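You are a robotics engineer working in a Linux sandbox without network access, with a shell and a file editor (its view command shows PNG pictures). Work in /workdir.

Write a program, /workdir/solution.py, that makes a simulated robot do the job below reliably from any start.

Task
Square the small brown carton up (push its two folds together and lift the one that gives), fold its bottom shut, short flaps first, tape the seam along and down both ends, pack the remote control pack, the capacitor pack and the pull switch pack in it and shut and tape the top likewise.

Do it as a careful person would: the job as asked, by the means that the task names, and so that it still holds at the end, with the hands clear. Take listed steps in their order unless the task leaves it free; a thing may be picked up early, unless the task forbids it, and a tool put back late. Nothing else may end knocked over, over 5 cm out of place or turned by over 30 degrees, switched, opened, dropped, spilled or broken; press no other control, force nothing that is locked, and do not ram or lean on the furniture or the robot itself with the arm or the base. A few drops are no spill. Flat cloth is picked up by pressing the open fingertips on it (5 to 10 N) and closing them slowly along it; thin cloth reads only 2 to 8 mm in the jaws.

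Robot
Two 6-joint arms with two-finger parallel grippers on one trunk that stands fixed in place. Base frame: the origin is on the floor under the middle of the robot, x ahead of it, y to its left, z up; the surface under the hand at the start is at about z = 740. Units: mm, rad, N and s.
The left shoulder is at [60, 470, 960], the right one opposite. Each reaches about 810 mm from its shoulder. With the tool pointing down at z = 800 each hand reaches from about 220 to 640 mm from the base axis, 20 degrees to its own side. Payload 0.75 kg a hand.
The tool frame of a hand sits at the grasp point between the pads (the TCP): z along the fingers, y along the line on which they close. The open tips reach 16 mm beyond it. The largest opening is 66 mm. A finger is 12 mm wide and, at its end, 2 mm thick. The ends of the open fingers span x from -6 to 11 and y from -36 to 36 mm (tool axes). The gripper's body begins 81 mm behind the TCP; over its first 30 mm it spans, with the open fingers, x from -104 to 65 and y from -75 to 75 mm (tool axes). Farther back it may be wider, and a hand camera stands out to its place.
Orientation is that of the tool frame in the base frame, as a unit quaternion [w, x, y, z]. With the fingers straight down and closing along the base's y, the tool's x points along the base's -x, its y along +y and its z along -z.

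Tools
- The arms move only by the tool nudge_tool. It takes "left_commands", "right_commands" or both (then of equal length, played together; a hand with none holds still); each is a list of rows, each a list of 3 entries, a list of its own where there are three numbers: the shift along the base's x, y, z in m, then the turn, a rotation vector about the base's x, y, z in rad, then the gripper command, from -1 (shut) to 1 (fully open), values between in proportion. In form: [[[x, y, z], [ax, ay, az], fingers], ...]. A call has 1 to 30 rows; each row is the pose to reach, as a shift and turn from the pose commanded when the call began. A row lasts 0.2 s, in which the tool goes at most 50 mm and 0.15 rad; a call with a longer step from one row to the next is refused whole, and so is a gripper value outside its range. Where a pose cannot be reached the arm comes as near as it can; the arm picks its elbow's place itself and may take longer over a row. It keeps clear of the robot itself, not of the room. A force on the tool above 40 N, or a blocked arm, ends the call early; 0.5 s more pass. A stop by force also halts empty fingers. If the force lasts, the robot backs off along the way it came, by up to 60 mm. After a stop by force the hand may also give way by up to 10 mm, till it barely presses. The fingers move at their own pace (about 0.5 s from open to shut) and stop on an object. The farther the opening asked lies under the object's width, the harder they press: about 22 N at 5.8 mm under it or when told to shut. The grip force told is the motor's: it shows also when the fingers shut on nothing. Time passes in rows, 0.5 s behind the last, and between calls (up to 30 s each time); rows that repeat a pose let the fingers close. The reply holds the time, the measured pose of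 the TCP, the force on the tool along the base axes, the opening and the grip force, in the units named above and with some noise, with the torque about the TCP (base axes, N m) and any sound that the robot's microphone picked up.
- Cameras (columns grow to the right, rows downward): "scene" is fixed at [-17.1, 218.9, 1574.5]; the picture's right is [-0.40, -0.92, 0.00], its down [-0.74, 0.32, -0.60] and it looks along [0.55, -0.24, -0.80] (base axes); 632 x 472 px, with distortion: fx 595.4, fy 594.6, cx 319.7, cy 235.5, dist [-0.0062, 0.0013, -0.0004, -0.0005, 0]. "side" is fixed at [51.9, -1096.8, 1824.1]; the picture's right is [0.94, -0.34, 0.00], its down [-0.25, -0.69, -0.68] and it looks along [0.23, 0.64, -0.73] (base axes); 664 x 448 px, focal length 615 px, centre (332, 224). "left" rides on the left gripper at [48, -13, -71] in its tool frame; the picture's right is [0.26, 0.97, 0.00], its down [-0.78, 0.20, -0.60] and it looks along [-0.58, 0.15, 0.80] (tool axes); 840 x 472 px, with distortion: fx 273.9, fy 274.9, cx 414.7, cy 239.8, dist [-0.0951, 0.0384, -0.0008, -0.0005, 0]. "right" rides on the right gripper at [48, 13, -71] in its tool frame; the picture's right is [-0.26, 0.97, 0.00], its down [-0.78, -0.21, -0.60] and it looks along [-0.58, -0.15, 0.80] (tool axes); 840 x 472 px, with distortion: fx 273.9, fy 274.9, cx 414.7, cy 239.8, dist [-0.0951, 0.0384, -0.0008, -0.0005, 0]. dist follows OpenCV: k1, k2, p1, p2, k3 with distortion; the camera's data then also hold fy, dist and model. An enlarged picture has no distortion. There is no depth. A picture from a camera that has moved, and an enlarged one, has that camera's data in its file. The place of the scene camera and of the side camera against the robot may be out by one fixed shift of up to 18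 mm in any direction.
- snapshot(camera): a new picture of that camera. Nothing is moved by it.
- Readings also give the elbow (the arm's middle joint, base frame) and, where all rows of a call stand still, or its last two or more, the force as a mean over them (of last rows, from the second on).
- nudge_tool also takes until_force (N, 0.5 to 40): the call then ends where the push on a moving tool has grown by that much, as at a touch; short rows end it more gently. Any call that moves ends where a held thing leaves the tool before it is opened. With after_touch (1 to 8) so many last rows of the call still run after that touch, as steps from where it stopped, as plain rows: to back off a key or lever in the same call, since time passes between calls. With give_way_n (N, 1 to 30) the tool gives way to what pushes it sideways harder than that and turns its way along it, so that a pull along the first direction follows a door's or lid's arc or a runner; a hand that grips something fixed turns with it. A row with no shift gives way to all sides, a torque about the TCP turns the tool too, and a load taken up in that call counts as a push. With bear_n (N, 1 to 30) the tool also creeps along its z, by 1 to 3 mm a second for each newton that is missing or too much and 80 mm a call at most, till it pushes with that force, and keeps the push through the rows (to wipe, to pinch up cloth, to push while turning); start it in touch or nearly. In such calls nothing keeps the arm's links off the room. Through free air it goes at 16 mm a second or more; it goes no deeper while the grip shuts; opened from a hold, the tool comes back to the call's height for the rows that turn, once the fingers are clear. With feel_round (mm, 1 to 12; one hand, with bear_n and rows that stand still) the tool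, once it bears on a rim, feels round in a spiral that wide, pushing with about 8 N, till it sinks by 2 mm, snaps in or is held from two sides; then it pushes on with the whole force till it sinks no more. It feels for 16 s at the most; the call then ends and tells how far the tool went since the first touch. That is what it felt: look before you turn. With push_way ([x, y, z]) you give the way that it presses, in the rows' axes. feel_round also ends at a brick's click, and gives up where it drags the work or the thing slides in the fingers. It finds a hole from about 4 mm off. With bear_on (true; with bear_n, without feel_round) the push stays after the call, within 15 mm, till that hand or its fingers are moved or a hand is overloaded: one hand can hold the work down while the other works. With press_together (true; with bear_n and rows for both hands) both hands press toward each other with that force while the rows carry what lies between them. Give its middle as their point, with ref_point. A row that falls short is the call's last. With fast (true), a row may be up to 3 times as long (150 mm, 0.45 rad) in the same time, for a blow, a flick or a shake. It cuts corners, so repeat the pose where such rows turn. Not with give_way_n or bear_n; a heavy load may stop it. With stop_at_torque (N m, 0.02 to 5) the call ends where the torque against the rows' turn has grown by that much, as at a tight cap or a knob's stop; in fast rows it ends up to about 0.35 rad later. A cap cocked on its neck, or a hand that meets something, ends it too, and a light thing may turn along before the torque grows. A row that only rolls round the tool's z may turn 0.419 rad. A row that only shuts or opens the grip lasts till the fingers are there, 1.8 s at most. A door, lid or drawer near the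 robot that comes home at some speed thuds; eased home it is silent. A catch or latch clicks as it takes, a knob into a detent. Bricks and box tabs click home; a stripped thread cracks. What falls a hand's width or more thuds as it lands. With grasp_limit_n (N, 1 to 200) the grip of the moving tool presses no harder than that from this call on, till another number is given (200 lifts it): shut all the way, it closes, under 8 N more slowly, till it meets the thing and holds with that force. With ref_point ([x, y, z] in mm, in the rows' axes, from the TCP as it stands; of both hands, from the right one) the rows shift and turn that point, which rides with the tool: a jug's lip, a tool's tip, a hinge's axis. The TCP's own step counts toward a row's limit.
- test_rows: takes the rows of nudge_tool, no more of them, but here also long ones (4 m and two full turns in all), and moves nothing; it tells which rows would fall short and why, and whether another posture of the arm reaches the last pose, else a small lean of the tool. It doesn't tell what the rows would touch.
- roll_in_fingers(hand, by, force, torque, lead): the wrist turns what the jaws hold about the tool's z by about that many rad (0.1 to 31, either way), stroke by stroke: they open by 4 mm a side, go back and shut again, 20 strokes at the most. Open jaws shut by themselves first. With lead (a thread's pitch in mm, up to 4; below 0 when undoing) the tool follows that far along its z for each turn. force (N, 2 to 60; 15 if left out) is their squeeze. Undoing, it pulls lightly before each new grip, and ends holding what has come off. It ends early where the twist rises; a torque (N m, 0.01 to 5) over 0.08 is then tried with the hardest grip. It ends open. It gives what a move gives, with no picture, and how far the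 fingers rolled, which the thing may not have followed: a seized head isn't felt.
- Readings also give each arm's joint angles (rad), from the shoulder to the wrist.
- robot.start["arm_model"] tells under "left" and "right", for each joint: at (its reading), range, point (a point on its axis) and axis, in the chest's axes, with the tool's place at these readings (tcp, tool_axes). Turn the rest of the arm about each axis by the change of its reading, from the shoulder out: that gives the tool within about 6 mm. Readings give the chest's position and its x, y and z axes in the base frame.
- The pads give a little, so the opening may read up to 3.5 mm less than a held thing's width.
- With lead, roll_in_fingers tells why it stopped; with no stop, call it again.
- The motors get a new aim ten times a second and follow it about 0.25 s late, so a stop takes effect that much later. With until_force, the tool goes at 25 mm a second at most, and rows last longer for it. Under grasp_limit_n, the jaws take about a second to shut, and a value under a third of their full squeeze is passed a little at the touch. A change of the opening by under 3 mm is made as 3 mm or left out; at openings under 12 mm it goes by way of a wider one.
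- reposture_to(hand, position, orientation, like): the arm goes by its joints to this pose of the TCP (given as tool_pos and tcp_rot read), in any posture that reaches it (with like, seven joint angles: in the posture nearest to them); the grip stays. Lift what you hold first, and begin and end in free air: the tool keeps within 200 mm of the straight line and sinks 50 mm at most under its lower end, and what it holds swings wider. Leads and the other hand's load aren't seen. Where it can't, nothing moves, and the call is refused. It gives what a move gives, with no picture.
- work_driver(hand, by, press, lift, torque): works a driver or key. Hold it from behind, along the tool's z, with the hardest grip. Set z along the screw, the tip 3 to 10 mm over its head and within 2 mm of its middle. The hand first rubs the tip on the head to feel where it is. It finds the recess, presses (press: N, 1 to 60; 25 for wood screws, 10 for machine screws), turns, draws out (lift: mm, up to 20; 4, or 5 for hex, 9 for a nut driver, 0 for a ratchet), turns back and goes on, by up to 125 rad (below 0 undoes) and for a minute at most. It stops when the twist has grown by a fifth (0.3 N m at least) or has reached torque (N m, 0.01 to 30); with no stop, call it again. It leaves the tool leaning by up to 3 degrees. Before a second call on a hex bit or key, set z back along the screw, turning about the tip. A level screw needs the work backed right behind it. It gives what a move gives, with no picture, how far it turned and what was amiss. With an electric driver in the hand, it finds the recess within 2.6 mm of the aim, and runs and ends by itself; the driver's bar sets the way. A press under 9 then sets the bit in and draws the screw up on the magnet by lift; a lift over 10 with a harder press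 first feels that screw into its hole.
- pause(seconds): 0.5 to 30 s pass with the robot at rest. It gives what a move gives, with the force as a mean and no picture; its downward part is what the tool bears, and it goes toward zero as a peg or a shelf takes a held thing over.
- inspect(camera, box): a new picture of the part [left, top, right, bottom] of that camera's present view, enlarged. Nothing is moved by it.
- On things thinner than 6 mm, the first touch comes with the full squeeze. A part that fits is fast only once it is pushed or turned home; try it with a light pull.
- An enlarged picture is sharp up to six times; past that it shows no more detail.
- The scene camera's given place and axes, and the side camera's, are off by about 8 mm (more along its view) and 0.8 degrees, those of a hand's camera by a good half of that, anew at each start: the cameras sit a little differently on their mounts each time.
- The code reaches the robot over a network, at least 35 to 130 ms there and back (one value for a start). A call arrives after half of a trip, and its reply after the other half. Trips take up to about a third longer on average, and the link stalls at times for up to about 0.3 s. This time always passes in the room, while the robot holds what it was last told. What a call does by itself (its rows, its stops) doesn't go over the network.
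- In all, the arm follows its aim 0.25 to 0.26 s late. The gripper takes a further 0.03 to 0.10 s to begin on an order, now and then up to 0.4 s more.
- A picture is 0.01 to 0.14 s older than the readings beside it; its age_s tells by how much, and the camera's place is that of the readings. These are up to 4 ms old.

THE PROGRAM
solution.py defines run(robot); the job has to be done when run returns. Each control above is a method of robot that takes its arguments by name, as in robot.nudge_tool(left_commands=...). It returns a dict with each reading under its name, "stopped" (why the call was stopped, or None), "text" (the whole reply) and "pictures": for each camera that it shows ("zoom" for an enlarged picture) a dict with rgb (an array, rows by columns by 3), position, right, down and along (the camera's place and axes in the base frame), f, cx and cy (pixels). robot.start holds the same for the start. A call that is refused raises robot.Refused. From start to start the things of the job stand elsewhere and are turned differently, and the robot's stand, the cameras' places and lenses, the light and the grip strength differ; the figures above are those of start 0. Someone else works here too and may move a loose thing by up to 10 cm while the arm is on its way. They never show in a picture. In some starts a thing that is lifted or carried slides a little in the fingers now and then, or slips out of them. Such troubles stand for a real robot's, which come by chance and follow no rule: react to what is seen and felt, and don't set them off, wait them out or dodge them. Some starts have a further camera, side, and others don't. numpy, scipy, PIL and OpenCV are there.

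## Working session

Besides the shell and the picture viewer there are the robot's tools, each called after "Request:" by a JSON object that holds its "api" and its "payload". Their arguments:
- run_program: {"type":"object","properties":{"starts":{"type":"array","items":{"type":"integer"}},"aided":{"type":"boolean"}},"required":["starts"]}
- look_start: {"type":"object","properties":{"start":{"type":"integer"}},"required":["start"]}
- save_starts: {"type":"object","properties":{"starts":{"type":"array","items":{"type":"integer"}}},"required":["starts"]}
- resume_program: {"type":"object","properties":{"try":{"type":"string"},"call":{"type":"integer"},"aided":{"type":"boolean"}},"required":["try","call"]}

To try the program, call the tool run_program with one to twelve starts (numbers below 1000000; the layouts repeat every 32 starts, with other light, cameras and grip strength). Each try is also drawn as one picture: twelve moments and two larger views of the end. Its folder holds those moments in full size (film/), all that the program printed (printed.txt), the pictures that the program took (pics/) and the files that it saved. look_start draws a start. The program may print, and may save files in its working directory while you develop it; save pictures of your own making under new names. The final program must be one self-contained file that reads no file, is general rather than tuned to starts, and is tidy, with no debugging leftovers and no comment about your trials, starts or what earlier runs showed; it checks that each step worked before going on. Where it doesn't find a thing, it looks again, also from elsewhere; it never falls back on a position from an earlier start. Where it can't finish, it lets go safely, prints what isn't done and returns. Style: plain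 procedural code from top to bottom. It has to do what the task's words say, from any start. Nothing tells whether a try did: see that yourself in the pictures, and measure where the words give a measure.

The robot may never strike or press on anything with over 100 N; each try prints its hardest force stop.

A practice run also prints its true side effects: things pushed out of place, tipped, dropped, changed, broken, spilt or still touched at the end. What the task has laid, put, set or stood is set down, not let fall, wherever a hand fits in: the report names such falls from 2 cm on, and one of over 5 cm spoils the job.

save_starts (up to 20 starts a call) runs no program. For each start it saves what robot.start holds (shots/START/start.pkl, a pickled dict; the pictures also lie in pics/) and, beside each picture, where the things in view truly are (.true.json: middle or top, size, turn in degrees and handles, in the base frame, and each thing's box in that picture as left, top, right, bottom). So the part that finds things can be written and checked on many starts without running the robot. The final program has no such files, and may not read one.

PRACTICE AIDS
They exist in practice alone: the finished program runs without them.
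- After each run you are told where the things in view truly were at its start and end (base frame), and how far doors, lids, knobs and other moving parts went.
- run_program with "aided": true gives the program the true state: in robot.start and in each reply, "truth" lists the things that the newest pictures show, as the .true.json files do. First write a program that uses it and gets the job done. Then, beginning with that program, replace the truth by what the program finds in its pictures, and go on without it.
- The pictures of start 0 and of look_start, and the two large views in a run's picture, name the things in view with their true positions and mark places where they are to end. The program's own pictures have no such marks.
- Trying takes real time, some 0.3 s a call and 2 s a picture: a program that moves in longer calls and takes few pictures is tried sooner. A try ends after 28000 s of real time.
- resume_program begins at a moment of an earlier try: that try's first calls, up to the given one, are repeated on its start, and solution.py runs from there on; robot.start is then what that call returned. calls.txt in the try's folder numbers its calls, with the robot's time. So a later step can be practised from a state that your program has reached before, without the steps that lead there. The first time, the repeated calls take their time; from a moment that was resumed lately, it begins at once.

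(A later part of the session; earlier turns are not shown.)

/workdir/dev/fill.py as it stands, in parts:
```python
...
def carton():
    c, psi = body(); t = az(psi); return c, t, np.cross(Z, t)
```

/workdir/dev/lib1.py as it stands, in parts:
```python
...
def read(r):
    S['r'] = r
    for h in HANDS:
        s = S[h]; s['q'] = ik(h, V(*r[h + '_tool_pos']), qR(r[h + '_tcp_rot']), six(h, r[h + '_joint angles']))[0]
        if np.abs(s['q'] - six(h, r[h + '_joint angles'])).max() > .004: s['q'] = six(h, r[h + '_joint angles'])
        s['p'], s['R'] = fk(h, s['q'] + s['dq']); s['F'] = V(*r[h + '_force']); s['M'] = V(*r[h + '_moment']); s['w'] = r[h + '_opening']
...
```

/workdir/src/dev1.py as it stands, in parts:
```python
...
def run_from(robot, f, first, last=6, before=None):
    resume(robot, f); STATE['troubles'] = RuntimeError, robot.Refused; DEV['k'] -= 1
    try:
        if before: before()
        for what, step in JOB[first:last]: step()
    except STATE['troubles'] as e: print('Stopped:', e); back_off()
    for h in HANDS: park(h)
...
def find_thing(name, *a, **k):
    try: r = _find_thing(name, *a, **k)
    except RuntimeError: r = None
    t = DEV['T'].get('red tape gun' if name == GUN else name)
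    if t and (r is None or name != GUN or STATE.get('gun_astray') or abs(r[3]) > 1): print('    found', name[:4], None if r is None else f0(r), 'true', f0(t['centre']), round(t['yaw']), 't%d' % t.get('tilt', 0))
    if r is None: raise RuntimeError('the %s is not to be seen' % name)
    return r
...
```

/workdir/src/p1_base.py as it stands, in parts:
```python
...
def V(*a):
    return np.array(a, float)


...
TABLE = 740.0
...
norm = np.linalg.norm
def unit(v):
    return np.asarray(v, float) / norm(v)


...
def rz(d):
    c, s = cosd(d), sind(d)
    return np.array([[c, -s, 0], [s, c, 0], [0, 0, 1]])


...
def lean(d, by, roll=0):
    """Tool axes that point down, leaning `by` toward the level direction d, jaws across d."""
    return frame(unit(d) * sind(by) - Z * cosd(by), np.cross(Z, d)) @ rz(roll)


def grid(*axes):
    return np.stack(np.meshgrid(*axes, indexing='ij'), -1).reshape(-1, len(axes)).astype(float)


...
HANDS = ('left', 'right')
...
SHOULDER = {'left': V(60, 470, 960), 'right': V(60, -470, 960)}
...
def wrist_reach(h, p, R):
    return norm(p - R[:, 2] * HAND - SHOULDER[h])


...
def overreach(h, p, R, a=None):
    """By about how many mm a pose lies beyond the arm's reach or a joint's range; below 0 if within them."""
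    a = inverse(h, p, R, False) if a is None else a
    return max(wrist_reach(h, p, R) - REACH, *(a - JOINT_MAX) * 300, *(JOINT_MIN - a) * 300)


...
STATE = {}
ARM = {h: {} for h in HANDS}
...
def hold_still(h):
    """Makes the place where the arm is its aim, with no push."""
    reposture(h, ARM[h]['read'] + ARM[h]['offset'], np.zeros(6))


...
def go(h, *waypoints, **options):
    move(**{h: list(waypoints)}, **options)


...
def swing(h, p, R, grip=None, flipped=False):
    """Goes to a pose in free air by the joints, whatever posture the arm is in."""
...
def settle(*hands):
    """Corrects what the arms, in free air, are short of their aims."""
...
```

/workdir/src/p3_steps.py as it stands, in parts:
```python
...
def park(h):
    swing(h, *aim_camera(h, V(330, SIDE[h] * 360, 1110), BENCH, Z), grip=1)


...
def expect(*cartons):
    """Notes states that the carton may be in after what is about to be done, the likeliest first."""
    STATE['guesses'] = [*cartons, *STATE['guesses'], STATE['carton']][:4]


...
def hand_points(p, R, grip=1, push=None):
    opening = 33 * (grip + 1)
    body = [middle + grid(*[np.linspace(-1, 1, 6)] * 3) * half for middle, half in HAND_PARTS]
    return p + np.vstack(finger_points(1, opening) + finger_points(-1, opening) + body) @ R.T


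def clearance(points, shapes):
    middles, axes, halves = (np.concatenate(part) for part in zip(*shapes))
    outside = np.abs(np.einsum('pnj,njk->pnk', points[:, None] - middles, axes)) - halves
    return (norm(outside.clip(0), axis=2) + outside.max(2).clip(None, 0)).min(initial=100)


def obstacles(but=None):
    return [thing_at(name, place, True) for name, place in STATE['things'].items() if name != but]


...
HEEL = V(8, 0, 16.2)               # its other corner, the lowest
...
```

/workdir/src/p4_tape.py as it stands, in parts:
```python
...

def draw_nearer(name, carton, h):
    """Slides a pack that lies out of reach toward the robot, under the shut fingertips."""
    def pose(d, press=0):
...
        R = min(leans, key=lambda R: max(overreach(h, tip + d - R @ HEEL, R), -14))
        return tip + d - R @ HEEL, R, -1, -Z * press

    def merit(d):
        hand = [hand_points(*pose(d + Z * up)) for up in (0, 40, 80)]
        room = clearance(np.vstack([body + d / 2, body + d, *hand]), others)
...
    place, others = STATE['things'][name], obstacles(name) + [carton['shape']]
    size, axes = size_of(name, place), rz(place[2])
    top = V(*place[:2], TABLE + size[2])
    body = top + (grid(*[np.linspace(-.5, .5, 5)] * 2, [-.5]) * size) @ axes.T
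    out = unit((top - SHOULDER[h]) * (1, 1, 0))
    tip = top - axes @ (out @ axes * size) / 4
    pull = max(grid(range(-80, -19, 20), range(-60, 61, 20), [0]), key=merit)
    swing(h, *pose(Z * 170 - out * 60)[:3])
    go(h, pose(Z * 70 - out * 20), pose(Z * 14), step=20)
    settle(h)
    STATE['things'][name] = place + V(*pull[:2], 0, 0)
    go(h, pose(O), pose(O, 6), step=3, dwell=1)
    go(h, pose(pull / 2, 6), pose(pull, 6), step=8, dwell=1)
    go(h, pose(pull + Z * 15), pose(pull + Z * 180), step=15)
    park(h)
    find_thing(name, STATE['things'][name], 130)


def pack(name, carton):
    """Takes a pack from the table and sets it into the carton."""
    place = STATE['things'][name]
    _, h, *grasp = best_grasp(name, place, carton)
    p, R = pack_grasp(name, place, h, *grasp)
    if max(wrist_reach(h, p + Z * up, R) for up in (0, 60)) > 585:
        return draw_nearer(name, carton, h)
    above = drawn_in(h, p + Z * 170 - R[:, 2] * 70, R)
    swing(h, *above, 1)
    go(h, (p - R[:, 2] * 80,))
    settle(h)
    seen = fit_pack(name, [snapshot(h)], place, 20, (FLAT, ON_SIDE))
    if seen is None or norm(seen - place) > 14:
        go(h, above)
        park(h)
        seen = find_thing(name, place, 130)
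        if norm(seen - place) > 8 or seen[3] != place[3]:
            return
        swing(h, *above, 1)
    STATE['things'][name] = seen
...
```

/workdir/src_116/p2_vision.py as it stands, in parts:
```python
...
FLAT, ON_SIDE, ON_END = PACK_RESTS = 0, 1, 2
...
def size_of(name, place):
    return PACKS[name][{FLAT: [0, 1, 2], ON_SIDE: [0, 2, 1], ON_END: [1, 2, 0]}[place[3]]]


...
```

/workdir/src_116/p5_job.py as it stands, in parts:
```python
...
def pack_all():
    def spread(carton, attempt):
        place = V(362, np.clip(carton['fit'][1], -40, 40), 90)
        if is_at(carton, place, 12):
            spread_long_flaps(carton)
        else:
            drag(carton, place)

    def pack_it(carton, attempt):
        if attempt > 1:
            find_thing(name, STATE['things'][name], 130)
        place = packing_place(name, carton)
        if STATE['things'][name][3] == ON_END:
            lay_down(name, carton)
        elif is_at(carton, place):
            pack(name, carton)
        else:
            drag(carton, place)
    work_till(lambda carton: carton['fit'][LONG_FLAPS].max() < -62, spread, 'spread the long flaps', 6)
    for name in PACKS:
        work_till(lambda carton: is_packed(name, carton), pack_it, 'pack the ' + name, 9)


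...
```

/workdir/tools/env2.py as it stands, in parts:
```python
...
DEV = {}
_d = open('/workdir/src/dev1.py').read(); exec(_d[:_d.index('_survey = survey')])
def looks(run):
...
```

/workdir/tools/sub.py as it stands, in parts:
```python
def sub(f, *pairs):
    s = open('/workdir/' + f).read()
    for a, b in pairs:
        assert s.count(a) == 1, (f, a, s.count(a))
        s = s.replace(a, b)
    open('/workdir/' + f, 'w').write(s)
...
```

```bash
cd /workdir; for s in 160 164; do echo == $s; sed -n '/spread_long/,/fold_long/p' runs/117_start$s/log.txt | cut -c1-150; done; for s in 152 162; do echo == $s; sed -n '/weak\|drag/,$p' runs/117_start$s/log.txt | cut -c1-130 | head -14; grep fold_long runs/117_start$s/trace.txt | head -12 | cut -c1-170; done
```

```text
== 160
13 spread_long_flaps call 251 t 503
    carton [351 -4 97 92 -79 0 -76 -1] m0.86
14 drag call 267 t 535 [330 10 90]
    carton [329 13 89 92 -79 -3 -75 -5] m0.79
15 pack call 285 t 560 remote control pack
16 draw_nearer call 285 t 560 remote control pack right
    found remo [607 -151 96 0] true [608 -149 755] -85 t0
    found remo [607 -151 96 0] true [608 -149 755] -85 t0
17 pack call 304 t 593 remote control pack
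    carton [332 12 89 93 -79 -2 -75 -6] m0.75
    in carton True [23 -29 -30]
18 pack call 326 t 626 capacitor pack
    carton [326 11 89 92 -80 -2 -76 -3] m0.80
    in carton True [60 34 -26]
19 pack call 349 t 662 pull switch pack
    carton [322 5 88 93 -80 -1 -75 -4] m0.82
    in carton True [-30 36 -28]
20 drag call 371 t 696 [354 0 42]
    carton [352 4 43 88 -79 -3 -75 -2] m0.72
21 fold_short_flaps call 389 t 722 0
    carton [352 4 42 89 -80 85 -75 81] m0.79
22 fold_long_flaps call 406 t 767
== 164
14 spread_long_flaps call 270 t 522
    carton [358 -7 94 91 -79 -2 -76 0] m0.85
15 drag call 286 t 553 [330 10 90]
    carton [328 12 89 92 -77 -2 -75 0] m0.90
16 pack call 303 t 579 remote control pack
    found remo [609 9 80 0] true [613 9 755] -100 t0
    found remo [610 8 80 0] true [613 9 755] -100 t0
17 drag call 319 t 604 [300 40 90]
    carton [302 43 89 91 -75 -1 -75 0] m0.89
    found remo [610 8 80 0] true [613 9 755] -100 t0
18 pack call 341 t 636 remote control pack
    carton [307 42 90 91 -75 -1 -75 1] m0.93
    in carton True [29 -34 -30]
19 pack call 364 t 669 capacitor pack
    carton [303 41 90 91 -75 -1 -75 0] m0.92
    in carton True [61 31 -26]
20 pack call 387 t 706 pull switch pack
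    carton [300 34 90 91 -77 -3 -75 0] m0.91
    in carton True [-31 35 -28]
21 drag call 409 t 739 [354 0 42]
    carton [355 0 42 90 -79 -4 -76 -4] m0.77
22 fold_short_flaps call 426 t 765 0
    carton [354 3 42 91 -78 83 -74 80] m0.85
23 fold_long_flaps call 443 t 810
== 152
04 drag call 99 t 189 [333 20 41]
    carton [334 21 41 89 -3 0 -1 -2] m0.82
    carton [332 20 40 87 -4 76 -3 77] m0.79
05 fold_long_flaps call 133 t 261
   STOP 140 stopped in row 18 (right hand): the arm was blocked; the commanded pose is now the measured one
While trying to tape the seam: an arm was stopped: stopped in row 18 (right hand): the arm was blocked; the commanded pose is now 
06 back_off call 142 t 278
    carton [331 46 20 87 0 77 -3 80] m0.77
07 shove call 154 t 293 [333 20 41]
    carton [333 21 43 88 -1 76 -1 76] m0.81
08 fold_long_flaps call 162 t 310
   STOP 169 stopped in row 18 (right hand): the arm was blocked; the commanded pose is now the measured one
While trying to tape the seam: an arm was stopped: stopped in row 18 (right hand): the arm was blocked; the commanded pose is now 
09 back_off call 171 t 327
134 263 fold_long_fl+15 l[332 255 1047] F[4 0 1] w0 c[332 21 40 88 -2 78 -2 79] z866
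135 266 fold_long_fl+15 l[325 165 1051] F[-4 3 -1] w0 c[332 21 40 88 -2 78 -2 79] z866
136 267 fold_long_fl+15 r[334 -247 1039] F[5 0 -1] w0 c[332 21 40 88 -2 78 -2 79] z866
137 270 fold_long_fl+15 r[465 -22 1054] F[-8 -6 -4] w0 c[332 21 40 88 -2 78 -2 79] z866
138 271 fold_long_fl+16 l[324 165 982] F[1 1 2] w0 r[463 -22 985] F[1 0 2] w0 c[332 21 40 88 -2 78 -2 79] z866
139 272 fold_long_fl+17 r[463 -21 982] F[-3 -3 0] w0 c[332 21 40 88 -2 78 -2 79] z866
140 276 fold_long_fl+20 l[362 110 971] F[-2 1 1] w0 r[477 -13 972] F[1 0 -3] w0 c[361 -9 47 89 5 78 8 79] z866
141 277 fold_long_fl+20 l[362 110 971] F[2 0 0] w0 c[361 -9 47 89 5 78 8 79] z867
142 277 fold_long_fl+20 r[479 -14 972] F[-1 -2 -2] w0 c[361 -9 47 89 3 78 8 79] z867
163 313 fold_long_fl+15 l[330 255 1047] F[2 0 -1] w0 c[332 22 43 89 1 77 1 78] z866
164 315 fold_long_fl+15 l[321 164 1053] F[-3 4 -1] w0 c[332 22 43 89 1 77 1 78] z866
165 316 fold_long_fl+15 r[333 -247 1040] F[3 0 -1] w0 c[332 22 43 89 1 77 1 78] z866
== 162
04 drag call 100 t 194 [328 5 39]
    carton [327 7 41 89 2 -3 -1 -2] m0.86
    carton [327 9 40 89 3 77 0 76] m0.88
05 fold_long_flaps call 134 t 266
   STOP 141 stopped in row 17 (right hand): the arm was blocked; the commanded pose is now the measured one
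While trying to tape the seam: an arm was stopped: stopped in row 17 (right hand): the arm was blocked; the commanded pose is now 
06 back_off call 143 t 283
    carton [347 33 34 90 5 77 1 74] m0.87
07 shove call 155 t 298 [328 5 39]
    carton [332 8 41 92 4 77 2 75] m0.87
08 fold_long_flaps call 163 t 315
   STOP 170 stopped in row 17 (right hand): the arm was blocked; the commanded pose is now the measured one
While trying to tape the seam: an arm was stopped: stopped in row 17 (right hand): the arm was blocked; the commanded pose is now 
09 back_off call 172 t 332
135 269 fold_long_fl+15 l[325 261 1053] F[5 0 0] w0 c[328 8 39 90 0 78 0 78] z866
136 271 fold_long_fl+15 l[323 151 1052] F[-4 4 -1] w0 c[328 8 39 90 0 78 0 78] z866
137 273 fold_long_fl+15 r[328 -255 1047] F[4 0 0] w0 c[328 8 39 90 0 78 0 78] z866
138 275 fold_long_fl+15 r[454 -29 1057] F[-6 -5 -2] w0 c[328 8 39 90 0 78 0 78] z866
139 276 fold_long_fl+16 l[322 151 983] F[1 0 3] w0 r[454 -29 988] F[1 1 2] w0 c[328 8 39 90 0 78 0 78] z866
140 277 fold_long_fl+17 r[455 -29 983] F[0 -1 2] w0 c[328 8 39 90 0 78 0 78] z866
141 281 fold_long_fl+20 l[363 95 981] F[-3 1 4] w0 r[469 -22 978] F[-2 -3 0] w0 c[354 -24 49 90 7 78 12 78] z871
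142 282 fold_long_fl+20 l[362 95 981] F[-2 2 1] w0 c[354 -24 49 90 7 78 12 78] z871
143 283 fold_long_fl+20 r[471 -23 978] F[2 1 2] w0 c[357 -26 50 89 7 78 9 78] z870
164 318 fold_long_fl+15 l[323 260 1053] F[4 -1 1] w0 c[333 7 41 92 1 78 2 77] z866
165 320 fold_long_fl+15 l[327 148 1054] F[-3 4 -2] w0 c[333 7 41 92 1 78 2 77] z866
166 321 fold_long_fl+15 r[328 -255 1047] F[2 1 -1] w0 c[333 7 41 92 1 78 2 77] z866
```

```bash
cd /workdir; python3 - <<'E'
s=open('src/p4_tape.py').read()
a=s.index('def draw_nearer'); b=s.index('def pack(name, carton)')
s=s[:a]+'''def stroke_pack(name, carton, h):
    """Draws a pack along under the shut fingertips: into reach or, if it stands on its side, till it topples."""
    def pose(tip, press=0):
        leans = [lean(out, by) for by in range(20, 64, 2)]
        R = min(leans, key=lambda R: max(overreach(h, tip - R @ HEEL, R), -14))
        return tip - R @ HEEL, R, -1, -Z * press

    def merit(stroke):
        tip, d = stroke
        hand = [hand_points(*pose(tip + d + Z * up)) for up in (0, 40, 80)]
        room = clearance(np.vstack([body + d / 2, body + d, *hand]), others)
        return 3 * min(room, 12) - max(0, norm((top + d - SHOULDER[h])[:2]) - 640) / 2 - norm(d) / 10
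    place, others = STATE['things'][name], obstacles(name) + [carton['shape']]
    size, axes = size_of(name, place), rz(place[2])
    top = V(*place[:2], TABLE + size[2])
    body = top + (grid(*[np.linspace(-.5, .5, 5)] * 2, [-.5]) * size) @ axes.T
    out = unit((top - SHOULDER[h]) * (1, 1, 0))
    if place[3] == ON_SIDE:
        strokes = [(top + d * (size[1] / 2 - 8), d * 42 - Z * 8) for d in (axes[:, 1], -axes[:, 1])]
    else:
        strokes = [(top - axes @ (out @ axes * size) / 4, d) for d in grid(range(-80, 0, 20), range(-60, 61, 20), [0])]
    tip, pull = max(strokes, key=merit)
    swing(h, *pose(tip + Z * 170 - out * 60)[:3])
    go(h, pose(tip + Z * 70 - out * 20), pose(tip + Z * 14), step=20)
    settle(h)
    STATE['things'][name] = V(*(place[:2] + pull[:2]), place[2], FLAT)
    go(h, pose(tip), pose(tip, 6), step=3, dwell=1)
    go(h, pose(tip + pull / 2, 6), pose(tip + pull, 6), step=7, dwell=1)
    go(h, pose(tip + pull + Z * 25), pose(tip + pull + Z * 180), step=15)
    park(h)
    find_thing(name, STATE['things'][name], 130)


'''+s[b:]
open('src/p4_tape.py','w').write(s)
exec(open('/workdir/tools/sub.py').read())
sub('src/p4_tape.py',
("""    if max(wrist_reach(h, p + Z * up, R) for up in (0, 60)) > 585:
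        return draw_nearer(name, carton, h)""","""    if place[3] == ON_SIDE or max(wrist_reach(h, p + Z * up, R) for up in (0, 60)) > 585:
        return stroke_pack(name, carton, h)"""),
("place, 20, (FLAT, ON_SIDE))","place, 20, [FLAT])"),
('"""Takes a pack from the table and sets it into the carton."""','"""Sets a pack from the table into the carton, flat, so that the short flaps can be bent in over it."""'))
sub('src/p5_job.py',("'pack the ' + name, 9)","'pack the ' + name, 12)"))
sub('src/dev1.py',("draw_nearer","stroke_pack"))
E
cat > src/x3.py <<'E'
def main(robot):
    def before():
        for h in HANDS:
            hold_still(h); ARM[h]['grip'] = 1.0; park(h)
        expect(); STATE['last_held'] = V(520, 0, 900); del STATE['things']['remote control pack']
    run_from(robot, '117_start164/18.pkl', 4, 5, before)
E
tools/b.sh src/dev1.py src/x3.py
```

```text
ok
```

Request:
{"api": "resume_program", "payload": {"try": "116_start164", "call": 414, "aided": true}}

```text
start 164: the program ran to its end; ended at 965 s after 100 calls; force stops 0; side effects: none; picture: runs/118_start164/film.png
truly, at the start (base frame, mm): small brown carton middle [413.0, 74.0, 742.0], turned -87.0 degrees; remote control pack middle [602.0, -57.0, 755.0], turned -100.0 degrees; small brown carton inside top [368.0, 72.0, 818.0], turned -87.0 degrees; capacitor pack middle [609.0, -261.0, 759.0], turned -67.0 degrees; pull switch pack middle [466.0, -301.0, 757.0], turned -80.0 degrees; small brown carton right bottom flap middle [338.0, -115.0, 744.0], turned to -0.0 degrees (shut 90.0, open 0.0); small brown carton right wall middle [423.0, -111.0, 744.0], turned to 2.0 degrees (shut 90.0, open 0.0); small brown carton back bottom flap middle [332.0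, -81.0, 751.0], turned to 0.0 degrees (shut 90.0, open 0.0); small brown carton back wall middle [421.0, -76.0, 751.0], turned to 178.0 degrees (shut 90.0, open 0.0); small brown carton right top flap middle [508.0, -106.0, 744.0], turned to -0.0 degrees (shut 90.0, open 0.0); small brown carton back top flap middle [510.0, -71.0, 751.0], turned to 0.0 degrees (shut 90.0, open 0.0); small brown carton left bottom flap middle [326.0, 104.0, 748.0], turned to 0.0 degrees (shut 90.0, open 0.0); small brown carton front bottom flap middle [324.0, 69.0, 742.0], turned to 0.0 degrees (shut 90.0, open 0.0); small brown carton left wall middle [411.0, 109.0, 748.0], turned to 2.0 degrees (shut 90.0, open 0.0); small brown carton front top flap middle [501.0, 79.0, 742.0], turned to 0.0 degrees (shut 90.0, open 0.0); small brown carton left top flap middle [496.0, 114.0, 748.0], turned to 0.0 degrees (shut 90.0, open 0.0)
truly, at the end (base frame, mm): small brown carton middle [329.0, -21.0, 792.0], turned -90.0 degrees; remote control pack middle [285.0, -41.0, 762.0], turned 91.0 degrees; small brown carton inside top [253.0, -21.0, 748.0], turned -90.0 degrees; capacitor pack middle [219.0, 38.0, 766.0], turned -83.0 degrees; pull switch pack middle [216.0, -54.0, 764.0], turned -92.0 degrees; small brown carton right top flap middle [253.0, -134.0, 877.0], turned to -1.5 degrees (shut 90.0, open 0.0); red tape gun middle [404.0, 312.0, 769.0], turned 17.0 degrees; small brown carton left top flap middle [253.0, 92.0, 877.0], turned to -1.3 degrees (shut 90.0, open 0.0); small brown carton right wall middle [253.0, -133.0, 792.0], turned to 89.9 degrees (shut 90.0, open 0.0); small brown carton left wall middle [253.0, 91.0, 792.0], turned to 89.9 degrees (shut 90.0, open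 0.0); small brown carton front top flap middle [368.0, -21.0, 846.0], turned to -85.4 degrees (shut 90.0, open 0.0); small brown carton right bottom flap middle [253.0, -94.0, 745.0], turned to 89.8 degrees (shut 90.0, open 0.0); small brown carton back top flap middle [139.0, -21.0, 852.0], turned to -76.2 degrees (shut 90.0, open 0.0); small brown carton left bottom flap middle [253.0, 53.0, 745.0], turned to 89.8 degrees (shut 90.0, open 0.0); small brown carton back wall middle [176.0, -21.0, 792.0], turned to 90.1 degrees (shut 90.0, open 0.0); small brown carton front bottom flap middle [291.0, -21.0, 742.0], turned to 90.1 degrees (shut 90.0, open 0.0)
truly, parts that move: small brown carton right bottom flap turns from 90 (shut) to 0 (open) degrees: -0 at the start, -5.1 to 140.6 on the way, 89.8 at the end; small brown carton right wall turns from 90 (shut) to 0 (open) degrees: 2 at the start, 2 to 135 on the way, 89.9 at the end; small brown carton back bottom flap turns from 90 (shut) to 0 (open) degrees: 0 at the start, 0 to 90.3 on the way, 90.1 at the end; small brown carton back wall turns from 90 (shut) to 0 (open) degrees: 178 at the start, 45 to 178 on the way, 90.1 at the end; small brown carton right top flap turns from 90 (shut) to 0 (open) degrees: -0 at the start, -4.4 to -0 on the way, -1.5 at the end; small brown carton back top flap turns from 90 (shut) to 0 (open) degrees: 0 at the start, -129.7 to 6.4 on the way, -76.2 at the end; small brown carton left bottom flap turns from 90 (shut) to 0 (open) degrees: 0 at the start, -0.2 to 140.8 on the way, 89.8 at the end; small brown carton front bottom flap turns from 90 (shut) to 0 (open) degrees: 0 at the start, 0 to 90.3 on the way, 90.1 at the end
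```

```bash
cd /workdir; ls; tail -60 runs/118_start164/log.txt; wc -l src/p*.py
```

```text
__pycache__
dev
final_094.py
final_098.py
final_104.py
final_109.py
final_116.py
pics
runs
shots
solution.py
src
src_079
src_091
src_093
src_096
src_097
src_098
src_103
src_109
src_116
start0
tools
view
    carton [253 -15 91 90 -83 -2 -75 0] m0.91
    in carton False [34 -251 -27]
    in carton False [34 -251 -27]
    found remo [500 21 182 1] true [503 24 765] -179 t90
18 pack call 358 t 799 remote control pack
19 stroke_pack call 358 t 799 remote control pack left
    found remo [501 42 180 0] true [503 44 755] 179 t0
20 pack call 372 t 843 remote control pack
    carton [256 -15 90 91 -84 -3 -74 1] m0.92
    in carton True [-19 -32 -30]
21 pack call 395 t 894 capacitor pack
    carton [252 -15 91 91 -82 -2 -72 0] m0.93
    in carton True [61 32 -26]
22 pack call 418 t 930 pull switch pack
    carton [251 -22 91 91 -82 -3 -73 1] m0.91
    in carton True [-31 36 -28]
END call 441 t 965 real 203
  352 src/p1_base.py
  604 src/p2_vision.py
  436 src/p3_steps.py
  528 src/p4_tape.py
  162 src/p5_job.py
 2082 total
```

```bash
cd /workdir; cat runs/118_start164/log.txt | head -40; echo ------; cat runs/116_start164/log.txt 2>/dev/null | tail -30; cat runs/116_start164/printed.txt | tail -30
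```

```text
    carton [253 -15 91 90 -83 -2 -75 0] m0.91
    in carton False [34 -251 -27]
    in carton False [34 -251 -27]
    found remo [500 21 182 1] true [503 24 765] -179 t90
18 pack call 358 t 799 remote control pack
19 stroke_pack call 358 t 799 remote control pack left
    found remo [501 42 180 0] true [503 44 755] 179 t0
20 pack call 372 t 843 remote control pack
    carton [256 -15 90 91 -84 -3 -74 1] m0.92
    in carton True [-19 -32 -30]
21 pack call 395 t 894 capacitor pack
    carton [252 -15 91 91 -82 -2 -72 0] m0.93
    in carton True [61 32 -26]
22 pack call 418 t 930 pull switch pack
    carton [251 -22 91 91 -82 -3 -73 1] m0.91
    in carton True [-31 36 -28]
END call 441 t 965 real 203
------
While trying to fold the short flaps: 38 is not a number from 0.5 to 30
Stopped: could not fold the short flaps. Not done: shut and tape its top.
```

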